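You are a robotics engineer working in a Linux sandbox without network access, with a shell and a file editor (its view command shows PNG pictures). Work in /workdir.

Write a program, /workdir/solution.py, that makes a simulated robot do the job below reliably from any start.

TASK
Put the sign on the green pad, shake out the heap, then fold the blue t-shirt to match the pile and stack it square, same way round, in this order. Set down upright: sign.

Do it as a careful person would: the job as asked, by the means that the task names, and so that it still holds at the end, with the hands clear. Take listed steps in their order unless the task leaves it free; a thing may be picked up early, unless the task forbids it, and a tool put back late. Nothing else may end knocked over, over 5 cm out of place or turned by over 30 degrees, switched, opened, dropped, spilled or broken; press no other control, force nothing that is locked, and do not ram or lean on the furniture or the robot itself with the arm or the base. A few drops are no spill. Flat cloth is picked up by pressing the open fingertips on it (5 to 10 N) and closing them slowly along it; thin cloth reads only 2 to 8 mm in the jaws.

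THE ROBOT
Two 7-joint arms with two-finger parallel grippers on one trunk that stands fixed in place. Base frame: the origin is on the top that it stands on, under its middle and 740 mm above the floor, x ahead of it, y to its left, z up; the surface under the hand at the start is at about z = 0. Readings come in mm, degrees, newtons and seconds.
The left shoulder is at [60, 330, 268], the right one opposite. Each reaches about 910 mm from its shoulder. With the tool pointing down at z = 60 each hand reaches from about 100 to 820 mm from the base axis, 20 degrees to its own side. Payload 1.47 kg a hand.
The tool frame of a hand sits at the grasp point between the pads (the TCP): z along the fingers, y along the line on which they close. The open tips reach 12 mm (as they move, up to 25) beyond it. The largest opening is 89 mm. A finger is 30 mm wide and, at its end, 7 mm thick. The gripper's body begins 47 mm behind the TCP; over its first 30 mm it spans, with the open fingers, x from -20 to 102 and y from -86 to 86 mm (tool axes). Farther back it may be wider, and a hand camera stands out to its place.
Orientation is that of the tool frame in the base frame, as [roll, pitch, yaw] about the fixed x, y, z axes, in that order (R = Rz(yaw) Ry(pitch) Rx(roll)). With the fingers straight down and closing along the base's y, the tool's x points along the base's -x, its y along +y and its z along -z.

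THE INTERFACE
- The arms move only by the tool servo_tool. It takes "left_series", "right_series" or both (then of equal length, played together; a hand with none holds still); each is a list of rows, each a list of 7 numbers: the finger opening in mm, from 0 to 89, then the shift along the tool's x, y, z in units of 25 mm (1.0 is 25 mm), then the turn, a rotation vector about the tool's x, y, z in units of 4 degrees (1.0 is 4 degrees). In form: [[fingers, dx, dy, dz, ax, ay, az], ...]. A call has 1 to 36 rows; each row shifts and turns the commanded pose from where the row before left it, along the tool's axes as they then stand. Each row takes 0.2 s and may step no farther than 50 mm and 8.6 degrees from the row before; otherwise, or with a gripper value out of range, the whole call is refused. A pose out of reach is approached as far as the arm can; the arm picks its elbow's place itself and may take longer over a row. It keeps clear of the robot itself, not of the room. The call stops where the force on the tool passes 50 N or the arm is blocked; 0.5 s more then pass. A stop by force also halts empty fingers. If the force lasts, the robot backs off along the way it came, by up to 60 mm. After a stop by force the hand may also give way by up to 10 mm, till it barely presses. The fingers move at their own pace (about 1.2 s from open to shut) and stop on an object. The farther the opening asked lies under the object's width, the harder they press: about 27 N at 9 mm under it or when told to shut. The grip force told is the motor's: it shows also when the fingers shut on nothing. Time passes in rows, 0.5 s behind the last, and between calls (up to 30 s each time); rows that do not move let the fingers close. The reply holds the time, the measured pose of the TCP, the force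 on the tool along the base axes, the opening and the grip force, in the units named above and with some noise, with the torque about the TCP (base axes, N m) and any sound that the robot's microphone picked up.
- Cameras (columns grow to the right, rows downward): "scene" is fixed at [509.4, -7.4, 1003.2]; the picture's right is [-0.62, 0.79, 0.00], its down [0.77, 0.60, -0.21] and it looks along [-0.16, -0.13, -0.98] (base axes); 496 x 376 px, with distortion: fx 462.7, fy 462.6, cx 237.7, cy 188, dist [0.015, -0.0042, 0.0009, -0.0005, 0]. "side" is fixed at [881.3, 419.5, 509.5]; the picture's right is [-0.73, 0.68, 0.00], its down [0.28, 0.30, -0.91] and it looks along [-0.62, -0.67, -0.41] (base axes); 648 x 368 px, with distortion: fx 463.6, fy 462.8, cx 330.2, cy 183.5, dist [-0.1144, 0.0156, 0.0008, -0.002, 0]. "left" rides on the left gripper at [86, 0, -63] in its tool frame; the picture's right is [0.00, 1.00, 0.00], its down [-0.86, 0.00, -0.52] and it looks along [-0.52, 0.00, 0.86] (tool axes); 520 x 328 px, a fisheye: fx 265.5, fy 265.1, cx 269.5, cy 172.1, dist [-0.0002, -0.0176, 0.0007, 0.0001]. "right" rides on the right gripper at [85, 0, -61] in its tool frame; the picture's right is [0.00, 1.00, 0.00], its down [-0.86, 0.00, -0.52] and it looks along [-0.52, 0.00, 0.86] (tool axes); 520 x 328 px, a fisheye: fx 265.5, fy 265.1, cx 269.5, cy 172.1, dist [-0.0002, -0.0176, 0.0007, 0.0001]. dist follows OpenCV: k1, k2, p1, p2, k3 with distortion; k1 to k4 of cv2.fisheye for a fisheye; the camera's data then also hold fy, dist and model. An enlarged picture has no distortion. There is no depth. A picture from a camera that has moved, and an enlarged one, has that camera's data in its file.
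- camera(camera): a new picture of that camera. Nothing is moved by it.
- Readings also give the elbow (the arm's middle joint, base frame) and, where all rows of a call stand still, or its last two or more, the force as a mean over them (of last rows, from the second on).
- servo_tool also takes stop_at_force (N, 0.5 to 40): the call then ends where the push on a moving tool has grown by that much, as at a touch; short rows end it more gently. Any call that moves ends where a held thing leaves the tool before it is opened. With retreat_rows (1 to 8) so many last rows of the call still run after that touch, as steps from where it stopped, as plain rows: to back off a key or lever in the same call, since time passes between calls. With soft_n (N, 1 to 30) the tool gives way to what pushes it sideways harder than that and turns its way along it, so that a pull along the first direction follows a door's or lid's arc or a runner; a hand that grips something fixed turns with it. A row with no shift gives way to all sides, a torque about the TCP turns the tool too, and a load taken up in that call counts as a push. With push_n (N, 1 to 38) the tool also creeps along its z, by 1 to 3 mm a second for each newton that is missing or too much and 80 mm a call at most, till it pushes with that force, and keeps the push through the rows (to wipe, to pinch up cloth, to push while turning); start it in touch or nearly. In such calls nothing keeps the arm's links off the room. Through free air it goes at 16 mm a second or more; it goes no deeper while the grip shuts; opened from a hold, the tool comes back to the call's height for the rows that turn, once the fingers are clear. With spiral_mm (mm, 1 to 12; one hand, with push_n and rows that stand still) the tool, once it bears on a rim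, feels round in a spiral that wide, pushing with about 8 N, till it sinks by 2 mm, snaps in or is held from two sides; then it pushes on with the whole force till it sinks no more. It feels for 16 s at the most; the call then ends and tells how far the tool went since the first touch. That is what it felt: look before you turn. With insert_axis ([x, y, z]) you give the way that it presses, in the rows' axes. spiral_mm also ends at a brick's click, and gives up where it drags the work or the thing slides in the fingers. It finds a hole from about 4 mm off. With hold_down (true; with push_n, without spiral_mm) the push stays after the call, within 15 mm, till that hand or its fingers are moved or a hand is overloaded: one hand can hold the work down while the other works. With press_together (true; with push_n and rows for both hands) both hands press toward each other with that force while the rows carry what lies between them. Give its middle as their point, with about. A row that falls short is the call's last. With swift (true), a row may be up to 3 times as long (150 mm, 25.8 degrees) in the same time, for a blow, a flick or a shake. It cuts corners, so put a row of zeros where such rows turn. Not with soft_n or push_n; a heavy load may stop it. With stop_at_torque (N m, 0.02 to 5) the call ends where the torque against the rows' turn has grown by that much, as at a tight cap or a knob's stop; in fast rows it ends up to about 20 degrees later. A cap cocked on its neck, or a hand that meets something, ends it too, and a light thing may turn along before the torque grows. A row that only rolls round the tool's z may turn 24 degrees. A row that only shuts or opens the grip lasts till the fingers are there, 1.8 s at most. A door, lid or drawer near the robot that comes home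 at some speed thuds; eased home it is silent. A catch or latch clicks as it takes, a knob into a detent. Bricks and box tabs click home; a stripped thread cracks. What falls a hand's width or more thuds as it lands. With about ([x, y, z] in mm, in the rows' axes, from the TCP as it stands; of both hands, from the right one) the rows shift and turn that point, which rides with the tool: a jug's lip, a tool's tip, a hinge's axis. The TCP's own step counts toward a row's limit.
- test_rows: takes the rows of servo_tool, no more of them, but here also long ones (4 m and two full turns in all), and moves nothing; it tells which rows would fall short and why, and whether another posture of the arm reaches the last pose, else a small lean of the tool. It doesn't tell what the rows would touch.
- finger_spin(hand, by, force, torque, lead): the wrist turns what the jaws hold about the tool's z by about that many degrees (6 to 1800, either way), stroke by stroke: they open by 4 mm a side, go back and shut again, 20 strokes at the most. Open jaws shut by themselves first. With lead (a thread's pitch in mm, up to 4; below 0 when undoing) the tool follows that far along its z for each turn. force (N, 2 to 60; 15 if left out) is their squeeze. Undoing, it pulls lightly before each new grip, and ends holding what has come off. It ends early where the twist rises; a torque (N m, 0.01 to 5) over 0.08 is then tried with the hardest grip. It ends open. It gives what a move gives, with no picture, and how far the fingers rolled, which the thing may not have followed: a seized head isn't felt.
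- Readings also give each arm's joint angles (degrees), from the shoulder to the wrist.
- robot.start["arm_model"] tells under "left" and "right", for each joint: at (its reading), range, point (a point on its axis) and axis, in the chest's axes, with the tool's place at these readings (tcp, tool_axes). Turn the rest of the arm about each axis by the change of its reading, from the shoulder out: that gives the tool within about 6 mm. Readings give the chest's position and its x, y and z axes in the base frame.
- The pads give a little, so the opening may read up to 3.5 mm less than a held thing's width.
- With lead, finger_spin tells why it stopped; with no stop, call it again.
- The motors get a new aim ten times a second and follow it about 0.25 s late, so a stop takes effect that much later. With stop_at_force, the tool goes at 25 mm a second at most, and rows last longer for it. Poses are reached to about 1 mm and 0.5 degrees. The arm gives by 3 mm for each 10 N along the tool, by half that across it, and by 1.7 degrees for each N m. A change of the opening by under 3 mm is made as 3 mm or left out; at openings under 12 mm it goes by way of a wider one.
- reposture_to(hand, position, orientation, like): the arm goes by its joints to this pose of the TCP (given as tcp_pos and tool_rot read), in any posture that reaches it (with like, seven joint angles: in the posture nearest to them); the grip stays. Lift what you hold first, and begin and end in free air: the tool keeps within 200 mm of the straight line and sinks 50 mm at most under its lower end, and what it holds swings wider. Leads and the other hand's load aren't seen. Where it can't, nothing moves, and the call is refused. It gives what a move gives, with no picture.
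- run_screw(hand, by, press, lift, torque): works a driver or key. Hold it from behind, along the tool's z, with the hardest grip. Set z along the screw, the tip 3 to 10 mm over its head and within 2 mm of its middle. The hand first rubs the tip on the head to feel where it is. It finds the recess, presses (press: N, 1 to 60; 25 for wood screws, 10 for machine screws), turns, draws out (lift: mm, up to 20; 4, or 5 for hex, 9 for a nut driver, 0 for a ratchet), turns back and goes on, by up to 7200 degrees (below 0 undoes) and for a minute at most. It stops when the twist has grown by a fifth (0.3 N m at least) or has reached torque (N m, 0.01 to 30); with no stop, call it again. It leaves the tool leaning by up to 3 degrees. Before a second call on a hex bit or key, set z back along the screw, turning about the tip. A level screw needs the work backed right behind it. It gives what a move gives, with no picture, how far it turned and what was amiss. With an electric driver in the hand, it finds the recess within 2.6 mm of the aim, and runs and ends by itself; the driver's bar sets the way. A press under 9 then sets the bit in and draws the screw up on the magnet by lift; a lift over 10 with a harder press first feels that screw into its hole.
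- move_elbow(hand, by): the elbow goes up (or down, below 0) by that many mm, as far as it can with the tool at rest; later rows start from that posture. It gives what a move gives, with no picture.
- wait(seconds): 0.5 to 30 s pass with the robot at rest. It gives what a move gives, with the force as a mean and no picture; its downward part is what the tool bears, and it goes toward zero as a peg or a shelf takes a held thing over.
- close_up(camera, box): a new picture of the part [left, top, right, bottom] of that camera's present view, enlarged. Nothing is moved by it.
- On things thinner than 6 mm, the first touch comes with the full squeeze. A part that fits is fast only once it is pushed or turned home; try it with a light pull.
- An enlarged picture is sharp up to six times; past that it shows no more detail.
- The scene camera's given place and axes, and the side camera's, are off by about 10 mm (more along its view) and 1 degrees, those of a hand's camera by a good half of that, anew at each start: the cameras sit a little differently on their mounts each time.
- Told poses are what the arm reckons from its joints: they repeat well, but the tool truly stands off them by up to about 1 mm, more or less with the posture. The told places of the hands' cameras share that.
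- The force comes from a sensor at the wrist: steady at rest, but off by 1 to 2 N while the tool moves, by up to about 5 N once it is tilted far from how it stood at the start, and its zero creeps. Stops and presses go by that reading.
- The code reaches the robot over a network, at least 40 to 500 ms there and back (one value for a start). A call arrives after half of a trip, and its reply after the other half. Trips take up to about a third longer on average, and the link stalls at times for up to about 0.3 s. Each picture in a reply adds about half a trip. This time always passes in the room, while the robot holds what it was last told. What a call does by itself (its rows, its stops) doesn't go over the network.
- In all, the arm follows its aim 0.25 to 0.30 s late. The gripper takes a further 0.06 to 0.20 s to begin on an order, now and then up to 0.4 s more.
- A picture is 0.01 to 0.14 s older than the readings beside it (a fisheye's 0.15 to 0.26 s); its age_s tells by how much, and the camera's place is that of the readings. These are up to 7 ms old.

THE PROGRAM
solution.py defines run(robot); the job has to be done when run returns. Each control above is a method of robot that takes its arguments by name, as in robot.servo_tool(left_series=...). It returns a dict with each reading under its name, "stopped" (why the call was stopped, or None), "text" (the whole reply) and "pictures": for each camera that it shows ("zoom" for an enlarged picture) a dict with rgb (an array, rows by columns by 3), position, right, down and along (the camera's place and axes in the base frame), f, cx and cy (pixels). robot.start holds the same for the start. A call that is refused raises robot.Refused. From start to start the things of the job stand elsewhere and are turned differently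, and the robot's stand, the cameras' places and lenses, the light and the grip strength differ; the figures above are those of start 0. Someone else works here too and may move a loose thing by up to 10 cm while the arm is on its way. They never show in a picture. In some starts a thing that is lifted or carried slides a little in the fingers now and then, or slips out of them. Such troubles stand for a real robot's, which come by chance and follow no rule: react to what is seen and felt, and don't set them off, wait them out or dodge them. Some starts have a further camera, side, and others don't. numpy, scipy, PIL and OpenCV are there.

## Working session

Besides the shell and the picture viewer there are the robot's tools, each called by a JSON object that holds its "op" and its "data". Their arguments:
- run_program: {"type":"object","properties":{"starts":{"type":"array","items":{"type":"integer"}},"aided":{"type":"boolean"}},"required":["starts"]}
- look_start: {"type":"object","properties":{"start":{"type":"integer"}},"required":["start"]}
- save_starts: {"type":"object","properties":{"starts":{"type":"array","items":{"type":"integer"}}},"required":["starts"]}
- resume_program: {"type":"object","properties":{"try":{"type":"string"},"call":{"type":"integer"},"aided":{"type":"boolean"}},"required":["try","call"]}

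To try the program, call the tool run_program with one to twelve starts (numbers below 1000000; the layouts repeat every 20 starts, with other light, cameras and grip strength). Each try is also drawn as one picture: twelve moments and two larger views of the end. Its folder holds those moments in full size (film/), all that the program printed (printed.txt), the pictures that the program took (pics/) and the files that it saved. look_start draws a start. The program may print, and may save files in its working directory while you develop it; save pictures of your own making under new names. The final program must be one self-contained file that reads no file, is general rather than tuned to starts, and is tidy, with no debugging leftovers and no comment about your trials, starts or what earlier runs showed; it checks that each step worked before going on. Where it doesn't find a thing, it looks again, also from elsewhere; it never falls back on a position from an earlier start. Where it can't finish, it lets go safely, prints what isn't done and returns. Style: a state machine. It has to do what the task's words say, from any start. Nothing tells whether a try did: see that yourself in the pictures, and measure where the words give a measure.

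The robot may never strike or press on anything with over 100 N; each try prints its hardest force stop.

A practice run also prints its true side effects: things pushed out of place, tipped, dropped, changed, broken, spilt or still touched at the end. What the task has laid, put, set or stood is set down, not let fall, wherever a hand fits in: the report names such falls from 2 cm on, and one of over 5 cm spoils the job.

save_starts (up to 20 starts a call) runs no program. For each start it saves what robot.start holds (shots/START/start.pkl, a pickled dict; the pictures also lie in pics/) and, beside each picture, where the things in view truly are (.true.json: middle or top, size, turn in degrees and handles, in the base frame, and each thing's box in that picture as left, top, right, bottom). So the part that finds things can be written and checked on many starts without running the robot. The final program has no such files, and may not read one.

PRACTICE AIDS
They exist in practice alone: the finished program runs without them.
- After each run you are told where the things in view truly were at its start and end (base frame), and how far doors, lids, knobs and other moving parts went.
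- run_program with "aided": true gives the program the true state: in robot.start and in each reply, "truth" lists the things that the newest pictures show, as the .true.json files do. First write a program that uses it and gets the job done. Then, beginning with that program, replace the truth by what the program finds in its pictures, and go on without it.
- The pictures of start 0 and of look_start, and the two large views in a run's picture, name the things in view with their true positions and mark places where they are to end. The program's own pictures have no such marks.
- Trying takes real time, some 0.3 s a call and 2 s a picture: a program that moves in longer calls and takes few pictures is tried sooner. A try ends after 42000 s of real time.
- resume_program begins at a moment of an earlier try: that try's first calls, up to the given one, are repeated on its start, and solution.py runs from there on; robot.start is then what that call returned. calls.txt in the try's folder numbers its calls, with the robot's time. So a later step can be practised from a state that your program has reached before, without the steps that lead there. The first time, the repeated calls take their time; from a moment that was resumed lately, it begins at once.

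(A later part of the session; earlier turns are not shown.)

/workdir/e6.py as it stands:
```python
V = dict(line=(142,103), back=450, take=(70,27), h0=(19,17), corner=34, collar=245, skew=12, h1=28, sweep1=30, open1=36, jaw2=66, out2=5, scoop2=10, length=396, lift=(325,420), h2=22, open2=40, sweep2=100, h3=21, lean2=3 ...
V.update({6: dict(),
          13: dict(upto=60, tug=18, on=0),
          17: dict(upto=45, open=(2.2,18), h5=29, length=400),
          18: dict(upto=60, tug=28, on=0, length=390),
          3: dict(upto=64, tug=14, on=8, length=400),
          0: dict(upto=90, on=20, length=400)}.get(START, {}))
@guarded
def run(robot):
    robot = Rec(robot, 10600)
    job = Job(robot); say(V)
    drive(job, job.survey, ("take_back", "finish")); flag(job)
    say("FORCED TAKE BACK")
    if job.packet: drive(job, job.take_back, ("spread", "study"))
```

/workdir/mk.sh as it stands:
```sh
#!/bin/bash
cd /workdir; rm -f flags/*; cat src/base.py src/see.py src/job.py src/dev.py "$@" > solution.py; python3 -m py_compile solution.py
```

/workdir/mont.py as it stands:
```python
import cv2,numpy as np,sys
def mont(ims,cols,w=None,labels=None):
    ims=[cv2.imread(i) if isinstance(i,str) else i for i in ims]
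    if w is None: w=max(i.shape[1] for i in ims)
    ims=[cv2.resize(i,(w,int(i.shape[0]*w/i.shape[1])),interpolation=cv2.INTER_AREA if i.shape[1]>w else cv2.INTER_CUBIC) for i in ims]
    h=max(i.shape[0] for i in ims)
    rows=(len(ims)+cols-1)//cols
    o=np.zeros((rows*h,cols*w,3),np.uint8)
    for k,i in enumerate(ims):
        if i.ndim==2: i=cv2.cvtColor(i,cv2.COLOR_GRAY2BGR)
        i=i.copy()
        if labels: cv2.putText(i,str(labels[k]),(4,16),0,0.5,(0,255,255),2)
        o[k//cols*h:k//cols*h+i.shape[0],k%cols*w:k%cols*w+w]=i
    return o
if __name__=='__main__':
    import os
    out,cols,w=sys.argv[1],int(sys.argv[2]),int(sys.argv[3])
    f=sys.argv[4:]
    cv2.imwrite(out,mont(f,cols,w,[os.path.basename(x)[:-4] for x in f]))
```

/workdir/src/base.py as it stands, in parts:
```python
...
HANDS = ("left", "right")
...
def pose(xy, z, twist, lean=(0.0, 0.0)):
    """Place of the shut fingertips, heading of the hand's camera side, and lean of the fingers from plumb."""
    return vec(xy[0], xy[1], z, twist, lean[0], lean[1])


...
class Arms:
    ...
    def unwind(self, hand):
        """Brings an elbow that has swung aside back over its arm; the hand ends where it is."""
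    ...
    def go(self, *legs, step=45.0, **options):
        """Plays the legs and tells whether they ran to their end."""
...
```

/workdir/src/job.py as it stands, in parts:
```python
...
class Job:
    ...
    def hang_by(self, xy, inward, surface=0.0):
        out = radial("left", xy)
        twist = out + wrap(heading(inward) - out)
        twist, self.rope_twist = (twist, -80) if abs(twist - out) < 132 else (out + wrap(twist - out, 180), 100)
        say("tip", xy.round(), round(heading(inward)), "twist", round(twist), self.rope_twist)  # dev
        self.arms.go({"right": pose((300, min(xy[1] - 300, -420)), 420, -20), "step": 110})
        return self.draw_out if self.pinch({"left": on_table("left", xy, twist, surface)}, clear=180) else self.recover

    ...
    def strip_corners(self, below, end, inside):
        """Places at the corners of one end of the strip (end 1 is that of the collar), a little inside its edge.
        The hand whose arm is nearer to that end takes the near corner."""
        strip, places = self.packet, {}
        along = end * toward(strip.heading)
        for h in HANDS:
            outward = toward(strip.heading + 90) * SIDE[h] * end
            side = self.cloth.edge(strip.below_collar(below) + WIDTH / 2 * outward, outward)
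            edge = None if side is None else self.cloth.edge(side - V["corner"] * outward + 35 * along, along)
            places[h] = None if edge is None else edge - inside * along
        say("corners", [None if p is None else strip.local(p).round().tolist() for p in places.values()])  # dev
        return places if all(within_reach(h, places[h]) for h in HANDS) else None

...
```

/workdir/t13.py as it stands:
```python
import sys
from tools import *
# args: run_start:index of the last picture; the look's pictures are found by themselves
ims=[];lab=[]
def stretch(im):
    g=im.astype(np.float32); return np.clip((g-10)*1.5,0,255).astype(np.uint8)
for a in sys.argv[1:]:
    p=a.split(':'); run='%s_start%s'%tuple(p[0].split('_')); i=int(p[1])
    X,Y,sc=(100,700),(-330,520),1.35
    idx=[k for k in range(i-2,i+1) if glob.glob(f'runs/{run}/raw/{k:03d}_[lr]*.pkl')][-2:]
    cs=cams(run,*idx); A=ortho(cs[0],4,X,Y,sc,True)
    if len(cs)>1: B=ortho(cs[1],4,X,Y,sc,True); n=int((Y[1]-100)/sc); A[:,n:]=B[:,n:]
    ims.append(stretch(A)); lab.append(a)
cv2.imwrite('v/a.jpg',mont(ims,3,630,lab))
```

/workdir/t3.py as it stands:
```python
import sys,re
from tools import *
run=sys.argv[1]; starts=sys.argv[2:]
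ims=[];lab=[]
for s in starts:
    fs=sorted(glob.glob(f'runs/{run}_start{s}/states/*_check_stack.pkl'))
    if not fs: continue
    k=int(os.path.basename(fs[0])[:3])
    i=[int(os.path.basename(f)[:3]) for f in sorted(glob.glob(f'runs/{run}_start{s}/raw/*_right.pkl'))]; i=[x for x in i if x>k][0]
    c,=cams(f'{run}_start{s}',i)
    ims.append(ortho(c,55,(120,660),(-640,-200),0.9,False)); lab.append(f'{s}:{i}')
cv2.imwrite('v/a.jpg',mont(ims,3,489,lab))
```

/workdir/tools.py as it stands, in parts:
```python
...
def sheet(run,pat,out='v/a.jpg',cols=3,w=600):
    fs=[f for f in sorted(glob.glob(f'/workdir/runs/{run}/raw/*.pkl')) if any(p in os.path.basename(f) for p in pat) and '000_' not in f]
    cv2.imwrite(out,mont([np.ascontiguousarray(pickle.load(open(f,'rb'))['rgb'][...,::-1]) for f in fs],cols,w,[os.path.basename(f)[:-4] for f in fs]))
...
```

```bash
cd /workdir; grep -E "TEST|reach|refused|Trace|Error|blocked" runs/026_start1[37]/log.txt | cut -c1-330; grep -E "^ #|  n " runs/026_start13/log.txt | sed -n '36,90p' | cut -c1-230; ls runs/026_start13/raw
```

```text
runs/026_start13/log.txt:      TEST every row is in reach
runs/026_start13/log.txt:      TEST every row is in reach
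runs/026_start13/log.txt:      TEST every row is in reach
runs/026_start13/log.txt:      TEST every row is in reach
runs/026_start13/log.txt:      TEST every row is in reach
runs/026_start13/log.txt:      TEST every row is in reach
runs/026_start13/log.txt:      TEST every row is in reach
runs/026_start13/log.txt:      TEST every row is in reach
runs/026_start13/log.txt:      TEST every row is in reach
runs/026_start13/log.txt: #48 run real 261 t=65.5  left hand out of reach, approached as far as the arm can: row 5 (row 5: the arm would meet the other arm; short by 79.0 mm and 6.0 degrees) | l [278, -141, 284, -46, 1, -3] F[0.1, -0.1, 0.0] w49.9
runs/026_start13/log.txt: #49 run real 264 t=66.4  left hand out of reach, approached as far as the arm can: row 1 (row 1: the arm would meet the other arm; short by 36.0 mm and 2.0 degrees) | l [278, -143, 281, -46, 1, -3] F[0.3, -0.1, 0.1] w49.9
runs/026_start13/log.txt:      TEST left hand would fall short: row 1, 2, 3, 4, 5, 6, 7 (row 1: the arm would meet the other arm; short by 40.0 mm and 2.0 degrees; another posture of the arm reaches the last pose)
runs/026_start13/log.txt: #52 run real 268 t=67.5  left hand out of reach, approached as far as the arm can: row 1 (row 1: the arm would meet the other arm; short by 80.0 mm and 6.0 degrees) | l [278, -143, 281, -46, 1, -3] F[0.4, -0.1, 0.0] w49.9
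runs/026_start13/log.txt: #53 run real 272 t=68.7  left hand out of reach, approached as far as the arm can: row 1 (row 1: the arm would meet the other arm; short by 62.0 mm and 11.0 degrees) | l [284, -134, 315, -50, 5, -6] F[0.8, 0.0, 0.5] w49.9 | r [304, -573, 420, -19, 0, 0] F[0.4, 0.2, 0.3] w88.8
runs/026_start17/log.txt:      TEST every row is in reach
runs/026_start17/log.txt:      TEST every row is in reach
runs/026_start17/log.txt:      TEST every row is in reach
runs/026_start17/log.txt:      TEST every row is in reach
runs/026_start17/log.txt:      TEST every row is in reach
runs/026_start17/log.txt:      TEST every row is in reach
runs/026_start17/log.txt:      TEST every row is in reach
runs/026_start17/log.txt:      TEST every row is in reach
runs/026_start17/log.txt:      TEST every row is in reach
runs/026_start17/log.txt: #46 run real 263 t=74.6  left hand out of reach, approached as far as the arm can: row 5 (row 5: the arm would meet the other arm; short by 82.0 mm and 5.0 degrees) | l [271, -148, 285, -40, 1, -3] F[0.1, -0.1, 0.1] w49.9
runs/026_start17/log.txt: #47 run real 267 t=75.6  left hand out of reach, approached as far as the arm can: row 1 (row 1: the arm would meet the other arm; short by 40.0 mm and 1.0 degrees) | l [271, -148, 285, -40, 1, -3] F[0.1, 0.0, 0.1] w49.9
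runs/026_start17/log.txt:      TEST left hand would fall short: row 1, 2, 3, 4, 5, 6, 7, 8 (row 1: the arm would meet the other arm; short by 36.0 mm and 1.0 degrees; another posture of the arm reaches the last pose)
runs/026_start17/log.txt: #49 run real 272 t=76.8  left hand out of reach, approached as far as the arm can: row 1 (row 1: the arm would meet the other arm; short by 55.0 mm and 3.0 degrees) | l [271, -148, 285, -40, 1, -3] F[0.0, -0.1, 0.2] w49.9
runs/026_start17/log.txt: #50 run real 277 t=78.1  left hand out of reach, approached as far as the arm can: row 1 (row 1: the arm would meet the other arm; short by 50.0 mm and 9.0 degrees) | l [280, -135, 331, -46, 6, -7] F[0.2, 0.3, 1.1] w49.9 | r [304, -584, 420, -19, 0, 0] F[0.1, 0.1, -0.2] w88.8
 #29 run real 129 t=36.1  | l [549, -326, 280, -3, 2, -50] F[0.5, -0.1, -0.8] w78.0 | r [541, -531, 280, -2, 2, 45] F[0.0, 1.1, 1.2] w78.0
      n 101 stack {'left': [550, -326, 280, -2, 2, -50], 'right': [541, -531, 280, -2, 2, 45]} [[-114, -52, 139, 56, 79, 59, 13], [-9, 42, -57, 67, 62, 124, -49]]
 #30 run real 135 t=38.8  | l [386, -318, 162, -3, -24, -47] F[0.5, -0.3, -0.9] w78.0 | r [377, -523, 162, -2, -20, 49] F[1.1, 1.2, 3.7] w78.0
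      n 101 stack {'left': [386, -319, 161, -2, -24, -47], 'right': [378, -524, 161, -2, -20, 49]} [[-108, -44, 148, 81, 84, 67, 5], [0, 44, -61, 92, 39, 121, -68]]
 #31 run real 139 t=40.2  | l [340, -317, 114, -3, -32, -47] F[0.6, -0.6, -0.9] w78.0 | r [331, -521, 112, -2, -28, 49] F[1.2, 1.6, 4.1] w78.0
      n 101 stack {'left': [340, -317, 112, -2, -32, -47], 'right': [332, -522, 112, -2, -28, 49]} [[-108, -47, 151, 85, 88, 71, 2], [0, 49, -59, 98, 34, 117, -72]]
 #32 run real 144 t=42.0  | l [327, -316, 87, -2, -34, -47] F[0.5, -0.5, -1.1] w78.0 | r [319, -521, 87, -2, -30, 49] F[1.5, 1.3, 4.4] w78.0
      n 101 stack {'left': [328, -316, 86, -2, -34, -47], 'right': [320, -521, 86, -2, -30, 49]} [[-108, -49, 152, 85, 90, 71, 0], [0, 52, -58, 99, 34, 114, -74]]
 #33 run real 149 t=42.9  | l [323, -315, 76, -2, -32, -46] F[1.8, 1.2, 1.2] w78.0 | r [314, -522, 73, -2, -28, 49] F[2.6, -1.1, 6.2] w78.5
      n 101 stack {'left': [322, -316, 73, -2, -32, -47], 'right': [314, -521, 73, -2, -28, 49]} [[-107, -49, 152, 87, 91, 69, -2], [0, 52, -59, 102, 35, 112, -76]]
 #35 run real 161 t=44.4  | l [322, -316, 69, -2, -12, -48] F[0.5, -0.3, -1.0] w78.0 | r [313, -521, 68, -2, -8, 49] F[0.9, 0.9, 2.7] w78.0
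      n 102 stack {'left': [322, -316, 68, -2, -12, -48], 'right': [314, -521, 68, -2, -8, 48]} [[-94, -42, 148, 100, 99, 46, -13], [1, 42, -62, 116, 43, 102, -84]]
 #36 run real 176 t=45.9  | l [264, -313, 73, -2, -12, -48] F[0.6, -0.2, -0.9] w78.0 | r [256, -518, 72, -2, -8, 48] F[0.6, 1.0, 2.3] w78.0
      n 103 drive {'left': [266, -313, 72, -2, -12, -48], 'right': [257, -519, 72, -2, -8, 48]} [[-87, -37, 149, 106, 103, 41, -15], [3, 40, -68, 124, 38, 99, -90]]
 #37 run real 189 t=47.2  | l [247, -312, 73, -3, -22, -47] F[1.0, 1.3, 0.5] w78.0 | r [239, -518, 72, -2, -18, 49] F[1.3, -0.8, 5.1] w78.0
      n 105 drive {'left': [248, -313, 72, -2, -22, -47], 'right': [239, -518, 72, -2, -18, 49]} [[-90, -38, 150, 105, 99, 51, -10], [4, 43, -66, 121, 33, 101, -86]]
 #38 run real 201 t=48.5  | l [246, -312, 66, -3, -2, -48] F[0.0, 1.6, 1.5] w78.5 | r [239, -519, 65, -3, 2, 48] F[-0.1, -0.6, 3.2] w78.0
      n 105 drive {'left': [248, -313, 64, -2, -2, -48], 'right': [239, -518, 64, -2, 2, 48]} [[-80, -36, 150, 109, 114, 27, -25], [1, 36, -70, 130, 41, 95, -97]]
 #40 run real 215 t=50.1  | l [248, -267, 68, -3, -2, -48] F[0.4, 0.0, -0.8] w78.0 | r [237, -562, 68, -3, 2, 48] F[0.1, 1.0, 1.1] w78.0
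      n 106 drive {'left': [249, -268, 68, -2, -2, -48], 'right': [237, -563, 68, -2, 2, 48]} [[-80, -29, 148, 118, 117, 28, -32], [-9, 40, -65, 121, 40, 99, -98]]
 #41 run real 220 t=51.1  | l [248, -254, 145, -3, -2, -48] F[0.3, -0.4, -0.4] w78.0 | r [236, -576, 145, -3, 2, 48] F[-0.2, 1.6, 1.4] w78.0
      n 106 drive {'left': [250, -254, 144, -2, -2, -48], 'right': [236, -576, 144, -2, 2, 48]} [[-77, -16, 147, 122, 100, 23, -19], [-6, 34, -73, 116, 34, 107, -94]]
 #42 run real 227 t=53.0  | l [329, -99, 300, -120, 0, 0] F[0.0, -0.3, 0.2] w78.0
      n 107 drive {'left': [330, -100, 300, -120, 0, 0]} [[-64, -11, 115, 94, 10, 81, -70], [-6, 34, -73, 116, 34, 108, -94]]
 #43 run real 234 t=55.5  | l [329, 200, 400, -20, 0, 0] F[0.1, -0.3, 0.1] w78.0 | r [236, -576, 144, -3, 2, 48] F[-0.1, 1.2, 1.0] w88.8
      n 107 drive {'left': [330, 200, 400, -20, 0, 0]} [[-97, 41, 148, 111, -21, 104, 32], [-6, 34, -73, 116, 34, 107, -94]]
 #44 run real 241 t=58.0  | r [370, -427, 499, -17, 16, -5] F[-0.8, -0.2, -1.9] w88.8
      n 108 check_stack {'right': [370, -427, 500, -17, 16, -5]} [[-96, 41, 148, 111, -21, 104, 32], [58, 59, -153, 96, 52, 127, -52]]
 #45 run real 248 t=60.4  | r [608, -357, 160, 88, 0, 0] F[0.0, 0.3, 0.1] w70.0
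      n 110 check_sign {'right': [610, -357, 160, 88, 0, 0]} [[-96, 41, 148, 111, -21, 104, 32], [56, 71, -98, 96, 70, 96, -130]]
 #46 run real 252 t=62.1  | r [384, -413, 430, -14, 24, -6] F[-1.4, 0.4, -3.0] w88.8
      n 112 look_at_pile {'right': [385, -413, 430, -14, 23, -6]} [[-96, 41, 148, 111, -21, 104, 32], [69, 72, -154, 119, 57, 115, -54]]
 #47 run real 255 t=63.1  | r [300, -597, 420, -20, 0, 0] F[0.1, 0.4, -0.8] w88.8
      n 114 take_back {'right': [300, -598, 420, -20, 0, 0]} [[-96, 41, 148, 111, -21, 104, 32], [44, 43, -132, 97, 33, 112, -63]]
 #48 run real 261 t=65.5  left hand out of reach, approached as far as the arm can: row 5 (row 5: the arm would meet the other arm; short by 79.0 mm and 6.0 degrees) | l [278, -141, 284, -46, 1, -3] F[0.1, -0.1, 0.0] w49.9
      n 115 hang_by {'left': [255, -298, 230, -57, 1, -4]} [[-76, -7, 138, 98, 5, 74, 16], [44, 43, -132, 97, 33, 112, -63]]
 #49 run real 264 t=66.4  left hand out of reach, approached as far as the arm can: row 1 (row 1: the arm would meet the other arm; short by 36.0 mm and 2.0 degrees) | l [278, -143, 281, -46, 1, -3] F[0.3, -0.1, 0.1] w49.9
      n 115 hang_by {'left': [255, -298, 50, -57, 0, 0]} [[-76, -7, 138, 98, 6, 74, 16], [44, 43, -132, 97, 33, 112, -63]]
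 #52 run real 268 t=67.5  left hand out of reach, approached as far as the arm can: row 1 (row 1: the arm would meet the other arm; short by 80.0 mm and 6.0 degrees) | l [278, -143, 281, -46, 1, -3] F[0.4, -0.1, 0.0] w49.9
      n 117 draw_out {'left': [255, -298, 250, -57, 1, -4]} [[-76, -7, 138, 98, 6, 74, 16], [44, 43, -132, 97, 33, 112, -63]]
 #53 run real 272 t=68.7  left hand out of reach, approached as far as the arm can: row 1 (row 1: the arm would meet the other arm; short by 62.0 mm and 11.0 degrees) | l [284, -134, 315, -50, 5, -6] F[0.8, 0.0, 0.5] w49.9 | r [30
      n 117 draw_out {'left': [420, 60, 1020, -130, 93, -70], 'right': [330, -400, 420, -10, 0, 0]} [[-74, -1, 139, 100, -2, 72, 16], [56, 41, -136, 100, 29, 110, -58]]
 #54 run real 277 t=70.5  | l [418, 61, 889, -130, 93, -69] F[0.2, 0.0, -0.8] w49.9
      n 117 draw_out {'left': [420, 60, 890, -130, 93, -70]} [[-82, 38, 146, 92, -108, 20, -18], [56, 41, -136, 100, 29, 110, -58]]
 #55 run real 280 t=71.6  | l [420, 61, 1019, -130, 93, -69] F[0.8, 0.9, -1.2] w49.9
      n 117 draw_out {'left': [420, 60, 1020, -130, 93, -70]} [[-53, 22, 127, 55, -72, 26, -58], [56, 41, -136, 100, 29, 110, -58]]
 #56 run real 287 t=73.5  | l [420, 59, 890, -130, 93, -69] F[0.8, 0.5, -0.7] w49.9
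      n 117 draw_out {'left': [420, 60, 890, -130, 93, -70]} [[-80, 38, 146, 92, -110, 20, -18], [56, 41, -136, 100, 29, 110, -58]]
 #57 run real 292 t=74.7  | l [420, 59, 1019, -130, 93, -69] F[0.6, 0.4, -0.7] w49.9
      n 117 draw_out {'left': [420, 60, 1020, -130, 93, -70]} [[-52, 22, 127, 55, -73, 26, -58], [56, 41, -136, 100, 29, 110, -58]]
000_left.pkl
000_right.pkl
000_scene.pkl
000_side.pkl
034_zoom.pkl
039_zoom.pkl
051_zoom.pkl
```

```bash
cd /workdir; python3 - <<'E'
s=open('src/job.py').read()
a='''        self.arms.go({"right": pose((300, min(xy[1] - 300, -420)), 420, -20), "step": 110})
'''
assert s.count(a)==1
s=s.replace(a,a+'''        for h in HANDS:
            self.arms.unwind(h)
''')
open('src/job.py','w').write(s)
from tools import *
sheet('026_start13',['zoom'],cols=3,w=600)
print(pickle.load(open('runs/026_start13/raw/034_zoom.pkl','rb'))['rgb'].shape)
E
```

```text
(372, 648, 3)
```

View /workdir/v/a.jpg

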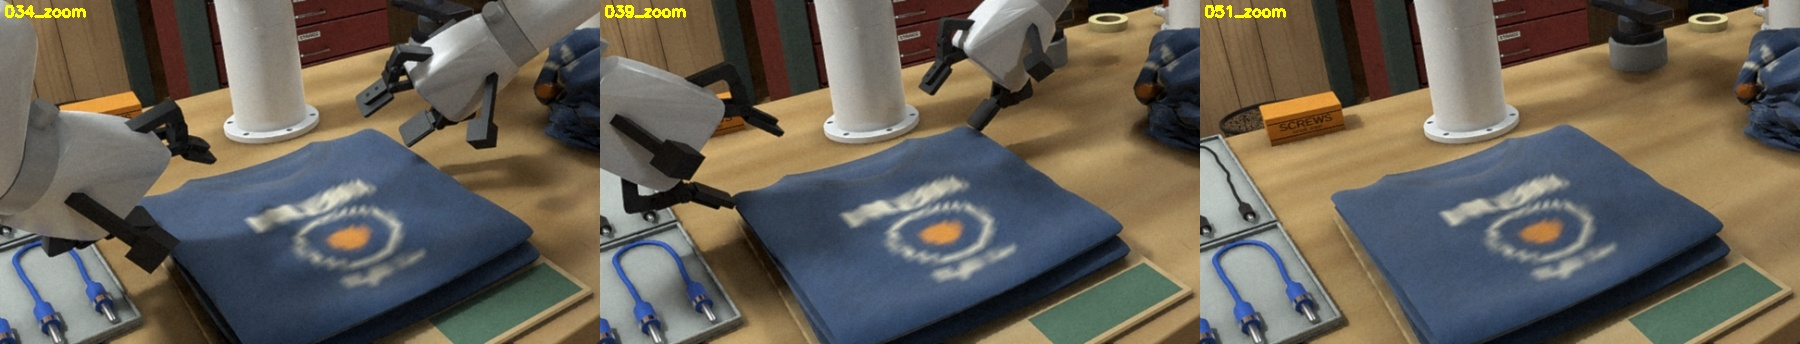

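```bash
cd /workdir; ./mk.sh e6.py; python3 mock.py 18; cp src/job.py v/job_027.py; cp e6.py v/e6_027.py
./mk.sh e6.py
```

```text
mock end t 255 true fix {'left': [-0.19, -0.51, 0.3, -4.43, 8.06, 3.7], 'right': [-0.16, 0.26, 0.73, 11.34, -3.69, 4.26]}
```

{"op": "run_program", "data": {"starts": [6,13,17,18,3,0], "aided": true}}

```text
start 6: the program ran to its end; ended at 301 s after 133 calls; force stops 1, the hardest at 61 N; side effects: bt shirt is still touched; picture: runs/027_start6/film.png
truly, at the start (base frame, mm): sign middle [581.0, -162.0, 20.0], turned 115.0 degrees; green pad top [585.0, -348.0, 6.0], turned 90.0 degrees; blue tour t-shirt middle [386.0, 15.0, 41.0], its own corners (two of the hem, then the upper outer ends) [[481.0, 28.0, 9.0], [378.0, -7.0, 1.0], [472.0, 122.0, 8.0], [461.0, -49.0, 1.0]], the middle of its top edge [280.0, 50.0, 4.0], 12% lying open; folded tour t-shirt middle [375.0, -426.0, 35.0], turned 91.0 degrees; folded tour t-shirt middle [369.0, -418.0, 15.0], turned 89.0 degrees; shirt board middle [410.0, -420.0, 3.0], turned 90.0 degrees
truly, at the end (base frame, mm): sign middle [594.0, -348.0, 26.0], turned 90.0 degrees; green pad top [585.0, -348.0, 6.0], turned 90.0 degrees; blue tour t-shirt middle [413.0, 280.0, 92.0], its own corners (two of the hem, then the upper outer ends) [[355.0, -65.0, 13.0], [530.0, 92.0, 10.0], [420.0, 419.0, 149.0], [301.0, 271.0, 8.0]], the middle of its top edge [400.0, 468.0, 251.0], 26% lying open; folded tour t-shirt middle [369.0, -418.0, 15.0], turned 88.0 degrees; shirt board middle [410.0, -420.0, 3.0], turned 90.0 degrees; folded tour t-shirt middle [375.0, -425.0, 35.0], turned 91.0 degrees

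start 13: the program ran to its end; ended at 293 s after 135 calls; force stops 0; side effects: bt shirt is still touched; picture: runs/027_start13/film.png
truly, at the start (base frame, mm): sign middle [601.0, -133.0, 20.0], turned 65.0 degrees; green pad top [598.0, -356.0, 6.0], turned 87.0 degrees; blue tour t-shirt middle [386.0, 15.0, 41.0], its own corners (two of the hem, then the upper outer ends) [[481.0, 28.0, 9.0], [378.0, -7.0, 1.0], [472.0, 122.0, 8.0], [461.0, -49.0, 1.0]], the middle of its top edge [280.0, 50.0, 4.0], 12% lying open; folded tour t-shirt middle [384.0, -421.0, 35.0], turned 88.0 degrees; folded tour t-shirt middle [379.0, -410.0, 15.0], turned 85.0 degrees; shirt board middle [420.0, -418.0, 3.0], turned 87.0 degrees
truly, at the end (base frame, mm): sign middle [607.0, -354.0, 26.0], turned 88.0 degrees; green pad top [598.0, -356.0, 6.0], turned 87.0 degrees; blue tour t-shirt middle [414.0, 282.0, 94.0], its own corners (two of the hem, then the upper outer ends) [[366.0, -41.0, 1.0], [474.0, 91.0, 2.0], [418.0, 445.0, 146.0], [351.0, 217.0, 1.0]], the middle of its top edge [399.0, 453.0, 259.0], 23% lying open; address label middle [407.0, 90.0, -305.0], turned 90.0 degrees; folded tour t-shirt middle [379.0, -410.0, 15.0], turned 85.0 degrees; folded tour t-shirt middle [384.0, -421.0, 35.0], turned 88.0 degrees; shirt board middle [419.0, -418.0, 3.0], turned 87.0 degrees; label feeder middle [369.0, 90.0, -342.0], turned 90.0 degrees; brown shipping carton back bottom flap middle [416.0, -110.0, -369.0], turned to 0.0 degrees (shut 90.0, open 0.0)
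truly, parts that move: brown shipping carton back bottom flap turns from 90 (shut) to 0 (open) degrees: 0 at the start, 0 to 0 on the way, 0 at the end; brown shipping carton left bottom flap turns from 90 (shut) to 0 (open) degrees: 0 at the start, 0 to 0 on the way, 0 at the end; brown shipping carton front bottom flap turns from 90 (shut) to 0 (open) degrees: 0 at the start, 0 to 0 on the way, 0 at the end

start 17: the program ran to its end; ended at 305 s after 122 calls; force stops 0; side effects: bt shirt is still touched; picture: runs/027_start17/film.png
truly, at the start (base frame, mm): sign middle [570.0, -132.0, 20.0], turned 93.0 degrees; green pad top [592.0, -330.0, 6.0], turned 93.0 degrees; blue tour t-shirt middle [386.0, 15.0, 41.0], its own corners (two of the hem, then the upper outer ends) [[481.0, 28.0, 9.0], [378.0, -7.0, 1.0], [472.0, 122.0, 8.0], [461.0, -49.0, 1.0]], the middle of its top edge [280.0, 50.0, 4.0], 12% lying open; folded tour t-shirt middle [386.0, -418.0, 35.0], turned 94.0 degrees; folded tour t-shirt middle [381.0, -415.0, 15.0], turned 92.0 degrees; shirt board middle [421.0, -411.0, 3.0], turned 93.0 degrees
truly, at the end (base frame, mm): sign middle [600.0, -328.0, 26.0], turned 94.0 degrees; green pad top [591.0, -330.0, 6.0], turned 93.0 degrees; blue tour t-shirt middle [410.0, 23.0, 703.0], its own corners (two of the hem, then the upper outer ends) [[416.0, -32.0, 320.0], [467.0, 48.0, 434.0], [434.0, 70.0, 885.0], [352.0, 69.0, 557.0]], the middle of its top edge [434.0, 72.0, 923.0], 6% lying open; folded tour t-shirt middle [386.0, -418.0, 35.0], turned 94.0 degrees; folded tour t-shirt middle [381.0, -415.0, 15.0], turned 92.0 degrees
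truly, parts that move: brown shipping carton back bottom flap turns from 90 (shut) to 0 (open) degrees: 0 at the start, 0 to 0 on the way, 0 at the end; brown shipping carton back wall turns from 90 (shut) to 0 (open) degrees: 178 at the start, 178 to 178 on the way, 178 at the end; brown shipping carton left wall turns from 90 (shut) to 0 (open) degrees: 2 at the start, 2 to 2 on the way, 2 at the end; brown shipping carton front bottom flap turns from 90 (shut) to 0 (open) degrees: 0 at the start, 0 to 0 on the way, 0 at the end; brown shipping carton left bottom flap turns from 90 (shut) to 0 (open) degrees: 0 at the start, 0 to 0 on the way, 0 at the end
timeout

start 18: the program ran to its end; ended at 298 s after 120 calls; force stops 0; side effects: none; picture: runs/027_start18/film.png
truly, at the start (base frame, mm): sign middle [562.0, -172.0, 20.0], turned 86.0 degrees; green pad top [591.0, -336.0, 6.0], turned 91.0 degrees; blue tour t-shirt middle [374.0, 45.0, 41.0], its own corners (two of the hem, then the upper outer ends) [[279.0, 32.0, 9.0], [382.0, 67.0, 1.0], [288.0, -62.0, 8.0], [299.0, 109.0, 1.0]], the middle of its top edge [480.0, 11.0, 4.0], 12% lying open; folded tour t-shirt middle [383.0, -418.0, 35.0], turned 92.0 degrees; folded tour t-shirt middle [377.0, -411.0, 15.0], turned 90.0 degrees; shirt board middle [417.0, -411.0, 3.0], turned 91.0 degrees
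truly, at the end (base frame, mm): sign middle [601.0, -334.0, 26.0], turned 91.0 degrees; green pad top [591.0, -336.0, 6.0], turned 91.0 degrees; blue tour t-shirt middle [378.0, -413.0, 58.0], its own corners (two of the hem, then the upper outer ends) [[253.0, -453.0, 55.0], [270.0, -381.0, 61.0], [331.0, -376.0, 54.0], [311.0, -474.0, 58.0]], the middle of its top edge [217.0, -418.0, 47.0], 27% lying open
truly, parts that move: brown shipping carton back bottom flap turns from 90 (shut) to 0 (open) degrees: 0 at the start, 0 to 0 on the way, 0 at the end; brown shipping carton front bottom flap turns from 90 (shut) to 0 (open) degrees: 0 at the start, 0 to 0 on the way, 0 at the end; brown shipping carton left bottom flap turns from 90 (shut) to 0 (open) degrees: 0 at the start, 0 to 0 on the way, 0 at the end
timeout

start 3: the program ran to its end; ended at 303 s after 125 calls; force stops 0; side effects: bt shirt is still touched; picture: runs/027_start3/film.png
truly, at the start (base frame, mm): sign middle [600.0, -146.0, 20.0], turned 58.0 degrees; green pad top [585.0, -348.0, 6.0], turned 90.0 degrees; blue tour t-shirt middle [374.0, 45.0, 41.0], its own corners (two of the hem, then the upper outer ends) [[279.0, 32.0, 9.0], [382.0, 67.0, 1.0], [288.0, -62.0, 8.0], [299.0, 109.0, 1.0]], the middle of its top edge [480.0, 11.0, 4.0], 12% lying open; folded tour t-shirt middle [375.0, -426.0, 35.0], turned 91.0 degrees; folded tour t-shirt middle [369.0, -418.0, 15.0], turned 89.0 degrees; shirt board middle [410.0, -420.0, 3.0], turned 90.0 degrees
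truly, at the end (base frame, mm): sign middle [592.0, -347.0, 26.0], turned 90.0 degrees; green pad top [585.0, -348.0, 6.0], turned 90.0 degrees; blue tour t-shirt middle [413.0, 293.0, 101.0], its own corners (two of the hem, then the upper outer ends) [[349.0, -56.0, 9.0], [455.0, 104.0, 1.0], [386.0, 398.0, 188.0], [326.0, 269.0, 1.0]], the middle of its top edge [404.0, 464.0, 269.0], 25% lying open; folded tour t-shirt middle [375.0, -426.0, 35.0], turned 91.0 degrees; folded tour t-shirt middle [369.0, -418.0, 15.0], turned 89.0 degrees; shirt board middle [410.0, -420.0, 3.0], turned 90.0 degrees
truly, parts that move: brown shipping carton left wall turns from 90 (shut) to 0 (open) degrees: 2 at the start, 2 to 2 on the way, 2 at the end; brown shipping carton left bottom flap turns from 90 (shut) to 0 (open) degrees: 0 at the start, 0 to 0 on the way, 0 at the end
timeout

start 0: the program ran to its end; ended at 289 s after 130 calls; force stops 1, the hardest at 69 N; side effects: bt shirt is still touched; picture: runs/027_start0/film.png
truly, at the start (base frame, mm): sign middle [574.0, -145.0, 20.0], turned 106.0 degrees; green pad top [589.0, -345.0, 6.0], turned 88.0 degrees; blue tour t-shirt middle [386.0, 15.0, 41.0], its own corners (two of the hem, then the upper outer ends) [[481.0, 28.0, 9.0], [378.0, -7.0, 1.0], [472.0, 122.0, 8.0], [461.0, -49.0, 1.0]], the middle of its top edge [280.0, 50.0, 4.0], 12% lying open; folded tour t-shirt middle [376.0, -416.0, 35.0], turned 89.0 degrees; folded tour t-shirt middle [371.0, -406.0, 15.0], turned 87.0 degrees; shirt board middle [411.0, -411.0, 3.0], turned 88.0 degrees
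truly, at the end (base frame, mm): sign middle [597.0, -345.0, 26.0], turned 90.0 degrees; green pad top [589.0, -345.0, 6.0], turned 88.0 degrees; blue tour t-shirt middle [413.0, 280.0, 100.0], its own corners (two of the hem, then the upper outer ends) [[331.0, -71.0, 15.0], [505.0, 107.0, 8.0], [404.0, 434.0, 175.0], [329.0, 274.0, 2.0]], the middle of its top edge [399.0, 464.0, 271.0], 22% lying open; folded tour t-shirt middle [370.0, -406.0, 15.0], turned 87.0 degrees; folded tour t-shirt middle [376.0, -416.0, 35.0], turned 89.0 degrees; shirt board middle [411.0, -411.0, 3.0], turned 88.0 degrees
timeout
```

```bash
cd /workdir; for s in 6 13 17 18 3 0; do echo "--- $s"; grep -E "^==|packet|^stack |span|near|lie |depth|FORCED|SLIP|TIMEOUT|stopped|force|reach" runs/027_start$s/log.txt | cut -c1-220 | grep -vE "== (survey|fetch_sign 1|place_sign|check_sign 1|take_tip 1|draw_out 1|take_end 1|spread 1|take_shoulder 1|lay_flat 1|turn_over 1|fold_side 1|pull_strip 1|fold_collar 1|study [12])"; done
```

```text
--- 6
{'line': (142, 103), 'back': 450, 'take': (70, 27), 'h0': (19, 17), 'corner': 34, 'collar': 245, 'skew': 12, 'h1': 28, 'sweep1': 30, 'open1': 36, 'jaw2': 66, 'out2': 5, 'scoop2': 10, 'length': 396, 'lift': (325, 420), 'h
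 #30 place_sign real 194 t=37.7 stopped in row 12 (right hand): the force on the tool changed by as mu | r [593, -350, 21, 90, 0, 0] F[0.1, -0.1, 0.3] w26.0
 #50 carry real 1897 t=90.4 stopped in row 14 (right hand): the force on the tool changed by as mu | l [448, 489, 678, -80, 36, 11] F[0.3, -3.3, -0.9] w4.0 | r [452, -268, 677, -7, 36, 10] F[0.3, 3.3, -0.4] w3.2
span 758
   #54 cloth area 184240 ink 11116 lie [354. 364.] turn 46.2 score 1202 stray 440 up True neck 1.00 hem 0.00 seam 1.00 cov 0.648
 #58 carry real 2944 t=117.3 stopped in row 7 (left hand): the force on the tool changed by as much | l [486, 370, 641, -90, 32, 2] F[0.5, -2.8, -0.1] w4.8 | r [475, -229, 717, -53, 44, 13] F[0.1, 2.8, -0.9] w3.2
span 604
   #64 cloth area 292500 ink 11408 lie [406. 448.] turn 0.7 score 1366 stray 0 up True neck 1.00 hem 1.00 seam 0.61 cov 1.000
   #73 cloth area 261512 ink 0 lie [316. 424.] turn 1.2 score 1171 stray 72 up False neck 1.00 hem 0.86 seam 0.06 cov 0.997
near [[-133.0, -130.0, -129.0, -127.0, -128.0, -127.0, -128.0, -129.0, -130.0, -133.0, -134.0, -137.0, -142.0]]
packet [336.  84.] [682. 266.] 90.6 6 spot None
 #81 pinch real 4559 t=173.6 stopped in row 11 (right hand): the force on the tool passed its limit | l [431, -244, 7, -10, 0, 0] F[0.2, -0.3, 0.6] w39.5 | r [237, -244, 10, 0, -1, 0] F[-0.3, 0.6, 1.0] w40.5
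packet [363.  -2.] [514. 265.] 89.4 5 spot None
== stack 1
packet [365.  75.] [376. 268.] -90.0 8 spot [-230.   -2.]
depth 127.53173890087919
== check_stack 1
stack [4. 2.] [367. 278.] -0.7 5 spot [-216.   -1.] [5. 8.]
== check_sign 2
FORCED TAKE BACK
== take_back 1
== draw_out 2
== take_end 2
--- 13
{'line': (142, 103), 'back': 450, 'take': (70, 27), 'h0': (19, 17), 'corner': 34, 'collar': 245, 'skew': 12, 'h1': 28, 'sweep1': 30, 'open1': 36, 'jaw2': 66, 'out2': 5, 'scoop2': 10, 'length': 396, 'lift': (325, 420), 'h
 #30 place_sign real 192 t=34.7 stopped in row 11 (right hand): the force on the tool changed by as mu | r [606, -355, 21, 88, 0, 0] F[0.3, 0.1, 0.0] w25.9
 #50 carry real 1933 t=87.4 stopped in row 13 (left hand): the force on the tool changed by as muc | l [451, 482, 678, -80, 37, 11] F[0.2, -2.9, 0.0] w4.0 | r [450, -261, 678, -12, 36, 10] F[-1.5, 4.1, -4.6] w3.6
span 743
   #54 cloth area 159592 ink 8008 lie [401. 353.] turn 42.3 score 1018 stray 1232 up True neck 1.00 hem 0.00 seam 1.00 cov 0.605
 #58 carry real 2942 t=113.7 stopped in row 8 (right hand): the force on the tool changed by as muc | l [486, 354, 643, -90, 32, 1] F[0.4, -2.1, 0.2] w4.3 | r [473, -219, 716, -55, 44, 14] F[-1.9, 3.4, -5.8] w3.6
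span 578
   #64 cloth area 291472 ink 11408 lie [403. 437.] turn 1.0 score 1451 stray 0 up True neck 1.00 hem 1.00 seam 0.61 cov 1.000
   #73 cloth area 255992 ink 0 lie [320. 434.] turn -0.2 score 1208 stray 0 up False neck 1.00 hem 0.84 seam 0.00 cov 0.977
near [[-128.0, -124.0, -122.0, -120.0, -119.0, -123.0, -123.0, -123.0, -125.0, -124.0, -126.0, -128.0, -130.0]]
packet [338.  95.] [676. 264.] 89.1 7 spot None
packet [363.   3.] [499. 264.] 87.9 6 spot None
== stack 1
packet [371.  82.] [370. 269.] -95.0 8 spot [-227.    2.]
depth 115.06932658619894
== check_stack 1
stack [-8. -2.] [374. 279.] 0.6 5 spot [-215.   -0.] [14.  6.]
== check_sign 2
FORCED TAKE BACK
== take_back 1
== draw_out 2
== take_end 2
--- 17
{'line': (142, 103), 'back': 450, 'take': (70, 27), 'h0': (19, 17), 'corner': 34, 'collar': 245, 'skew': 12, 'h1': 28, 'sweep1': 30, 'open1': 36, 'jaw2': 66, 'out2': 5, 'scoop2': 10, 'length': 400, 'lift': (325, 420), 'h
 #30 place_sign real 218 t=41.5 stopped in row 12 (right hand): the force on the tool changed by as mu | r [601, -330, 20, 94, 0, 0] F[-0.3, -0.1, 0.8] w25.9
 #50 carry real 2306 t=101.1 stopped in row 12 (right hand): the force on the tool changed by as mu | l [450, 486, 677, -80, 36, 10] F[0.7, -3.3, -1.7] w4.1 | r [451, -265, 676, -3, 36, 10] F[0.1, 2.7, -0.7] w2.9
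span 751
   #54 cloth area 158540 ink 8056 lie [399. 363.] turn 43.8 score 944 stray 1296 up True neck 0.97 hem 0.00 seam 1.00 cov 0.607
 #58 carry real 3433 t=129.2 stopped in row 8 (right hand): the force on the tool changed by as muc | l [491, 359, 641, -90, 31, 1] F[0.4, -2.7, -0.9] w4.3 | r [472, -222, 716, -47, 44, 14] F[0.0, 2.5, -1.1] w2.9
span 586
   #64 cloth area 285464 ink 11276 lie [405. 459.] turn 2.0 score 1160 stray 0 up True neck 0.94 hem 1.00 seam 0.61 cov 1.000
   #72 cloth area 257448 ink 0 lie [335. 433.] turn -0.3 score 1097 stray 0 up False neck 1.00 hem 0.58 seam 0.17 cov 0.998
near [[-145.0, -140.0, -135.0, -132.0, -132.0, -130.0, -130.0, -130.0, -129.0, -131.0, -135.0, -139.0, -140.0]]
packet [342.  96.] [666. 261.] 89.5 12 spot None
packet [341.   6.] [506. 264.] 92.3 8 spot None
== stack 1
packet [342.  91.] [375. 270.] -89.7 7 spot [-227.    2.]
depth 126.20963346155736
== check_stack 1
stack [4. 1.] [363. 280.] -0.3 6 spot [-212.    1.] [4. 5.]
FORCED TAKE BACK
== take_back 1
== draw_out 2
TIMEOUT
--- 18
{'line': (142, 103), 'back': 450, 'take': (70, 27), 'h0': (19, 17), 'corner': 34, 'collar': 245, 'skew': 12, 'h1': 28, 'sweep1': 30, 'open1': 36, 'jaw2': 66, 'out2': 5, 'scoop2': 10, 'length': 390, 'lift': (325, 420), 'h
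 #30 place_sign real 219 t=44.7 stopped in row 11 (right hand): the force on the tool changed by as mu | r [602, -336, 21, 92, 0, 0] F[0.3, 0.0, 0.2] w26.0
 #50 carry real 1954 t=100.1 stopped in row 9 (left hand): the force on the tool changed by as much | l [450, 501, 675, -80, 36, 12] F[-0.2, -3.9, -0.5] w3.5 | r [454, -274, 678, 19, 35, 8] F[0.1, 4.2, -0.9] w4.0
span 775
   #54 cloth area 177568 ink 12176 lie [378. 355.] turn 43.5 score 1133 stray 1188 up True neck 1.00 hem 0.00 seam 1.00 cov 0.641
 #58 carry real 2955 t=125.7 stopped in row 7 (left hand): the force on the tool changed by as much | l [489, 364, 640, -90, 32, 1] F[0.1, -2.8, -0.1] w3.5 | r [474, -223, 716, -25, 44, 14] F[0.7, 3.3, -1.3] w3.5
span 592
   #63 cloth area 297784 ink 13312 lie [404. 444.] turn 0.1 score 1731 stray 0 up True neck 1.00 hem 1.00 seam 0.50 cov 1.000
   #73 cloth area 258560 ink 0 lie [331. 434.] turn 0.4 score 1186 stray 0 up False neck 1.00 hem 0.76 seam 0.11 cov 0.998
near [[-136.0, -133.0, -129.0, -127.0, -128.0, -128.0, -130.0, -130.0, -131.0, -133.0, -137.0, -142.0, -146.0]]
packet [344.  97.] [674. 267.] 88.9 8 spot None
packet [353.   1.] [496. 268.] 90.3 6 spot None
== stack 1
packet [362.  99.] [359. 269.] -91.4 4 spot [-228.    3.]
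depth 108.0
== check_stack 1
stack [-12.   2.] [366. 277.] -0.1 5 spot [-214.    4.] [12.  8.]
FORCED TAKE BACK
== take_back 1
TIMEOUT
--- 3
{'line': (142, 103), 'back': 450, 'take': (70, 27), 'h0': (19, 17), 'corner': 34, 'collar': 245, 'skew': 12, 'h1': 28, 'sweep1': 30, 'open1': 36, 'jaw2': 66, 'out2': 5, 'scoop2': 10, 'length': 400, 'lift': (325, 420), 'h
 #30 place_sign real 205 t=40.0 stopped in row 12 (right hand): the force on the tool changed by as mu | r [593, -350, 21, 90, 0, 0] F[0.4, 0.4, 0.5] w26.0
 #49 carry real 1687 t=87.9 stopped in row 11 (right hand): the force on the tool changed by as mu | l [451, 492, 679, -80, 36, 12] F[-0.3, -2.9, -1.1] w3.9 | r [450, -274, 677, 3, 35, 9] F[0.1, 2.9, -0.4] w3.1
span 766
   #53 cloth area 162692 ink 8244 lie [398. 364.] turn 41.9 score 1086 stray 1504 up True neck 1.00 hem 0.00 seam 1.00 cov 0.590
 #57 carry real 2734 t=116.3 stopped in row 8 (left hand): the force on the tool changed by as much | l [490, 361, 641, -90, 32, 1] F[-0.2, -2.9, -0.8] w4.4 | r [473, -223, 714, -38, 44, 14] F[0.1, 3.1, -0.7] w3.1
span 589
   #62 cloth area 296392 ink 11224 lie [407. 436.] turn -1.4 score 1401 stray 0 up True neck 1.00 hem 1.00 seam 0.61 cov 1.000
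   #71 cloth area 257008 ink 0 lie [334. 427.] turn -0.9 score 1245 stray 0 up False neck 1.00 hem 0.86 seam 0.11 cov 0.989
near [[-131.0, -129.0, -128.0, -127.0, -126.0, -124.0, -125.0, -126.0, -128.0, -129.0, -130.0, -133.0, -139.0]]
packet [343.  88.] [674. 268.] 88.2 10 spot None
packet [351.  -2.] [506. 268.] 90.1 7 spot None
== stack 1
packet [354.  78.] [378. 270.] -89.3 10 spot [-225.   10.]
depth 131.23361485936027
== check_stack 1
stack [-7.  3.] [382. 285.] -0.4 6 spot [-220.    7.] [17.  5.]
FORCED TAKE BACK
== take_back 1
== draw_out 2
== take_end 2
TIMEOUT
--- 0
{'line': (142, 103), 'back': 450, 'take': (70, 27), 'h0': (19, 17), 'corner': 34, 'collar': 245, 'skew': 12, 'h1': 28, 'sweep1': 30, 'open1': 36, 'jaw2': 66, 'out2': 5, 'scoop2': 10, 'length': 400, 'lift': (325, 420), 'h
 #30 place_sign real 191 t=36.4 stopped in row 12 (right hand): the force on the tool changed by as mu | r [598, -348, 20, 90, 0, 0] F[0.0, 0.1, 0.5] w26.0
 #50 carry real 1974 t=88.1 stopped in row 13 (right hand): the force on the tool changed by as mu | l [447, 489, 678, -80, 37, 11] F[-1.1, -3.0, -0.2] w4.8 | r [451, -271, 677, 4, 34, 10] F[-1.6, 3.0, -0.5] w4.8
span 761
   #54 cloth area 171528 ink 9848 lie [381. 383.] turn 42.1 score 886 stray 680 up True neck 0.68 hem 0.00 seam 1.00 cov 0.643
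 #58 carry real 2810 t=111.6 stopped in row 6 (right hand): the force on the tool changed by as muc | l [488, 372, 639, -90, 32, 2] F[-0.9, -3.0, -0.5] w3.6 | r [472, -233, 715, -38, 44, 13] F[-2.0, 3.0, -1.0] w2.7
span 610
   #64 cloth area 283808 ink 12588 lie [417. 469.] turn -2.1 score 1357 stray 0 up True neck 1.00 hem 1.00 seam 0.67 cov 1.000
   #73 cloth area 259288 ink 0 lie [328. 435.] turn 0.5 score 1160 stray 208 up False neck 1.00 hem 0.86 seam 0.00 cov 0.995
near [[-135.0, -132.0, -128.0, -128.0, -127.0, -127.0, -128.0, -128.0, -130.0, -132.0, -135.0, -137.0, -138.0]]
packet [343.  98.] [676. 262.] 89.2 10 spot None
 #81 pinch real 4830 t=172.2 stopped in row 11 (right hand): the force on the tool passed its limit | l [427, -227, 7, -11, -1, 0] F[0.2, -0.1, 0.7] w39.6 | r [246, -230, 11, -1, -1, -1] F[-0.5, 1.1, 2.0] w40.0
packet [373.   5.] [496. 263.] 87.9 7 spot None
== stack 1
packet [372.  73.] [372. 264.] -93.5 4 spot [-228.    0.]
depth 119.45689970159447
== check_stack 1
stack [ 1. -2.] [365. 272.] 0.2 6 spot [-218.    1.] [3. 9.]
== check_sign 2
FORCED TAKE BACK
== take_back 1
== draw_out 2
== take_end 2
TIMEOUT
```

```bash
cd /workdir; python3 t3.py 027 6 13 17 18 3 0
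```

```text
(no output)
```

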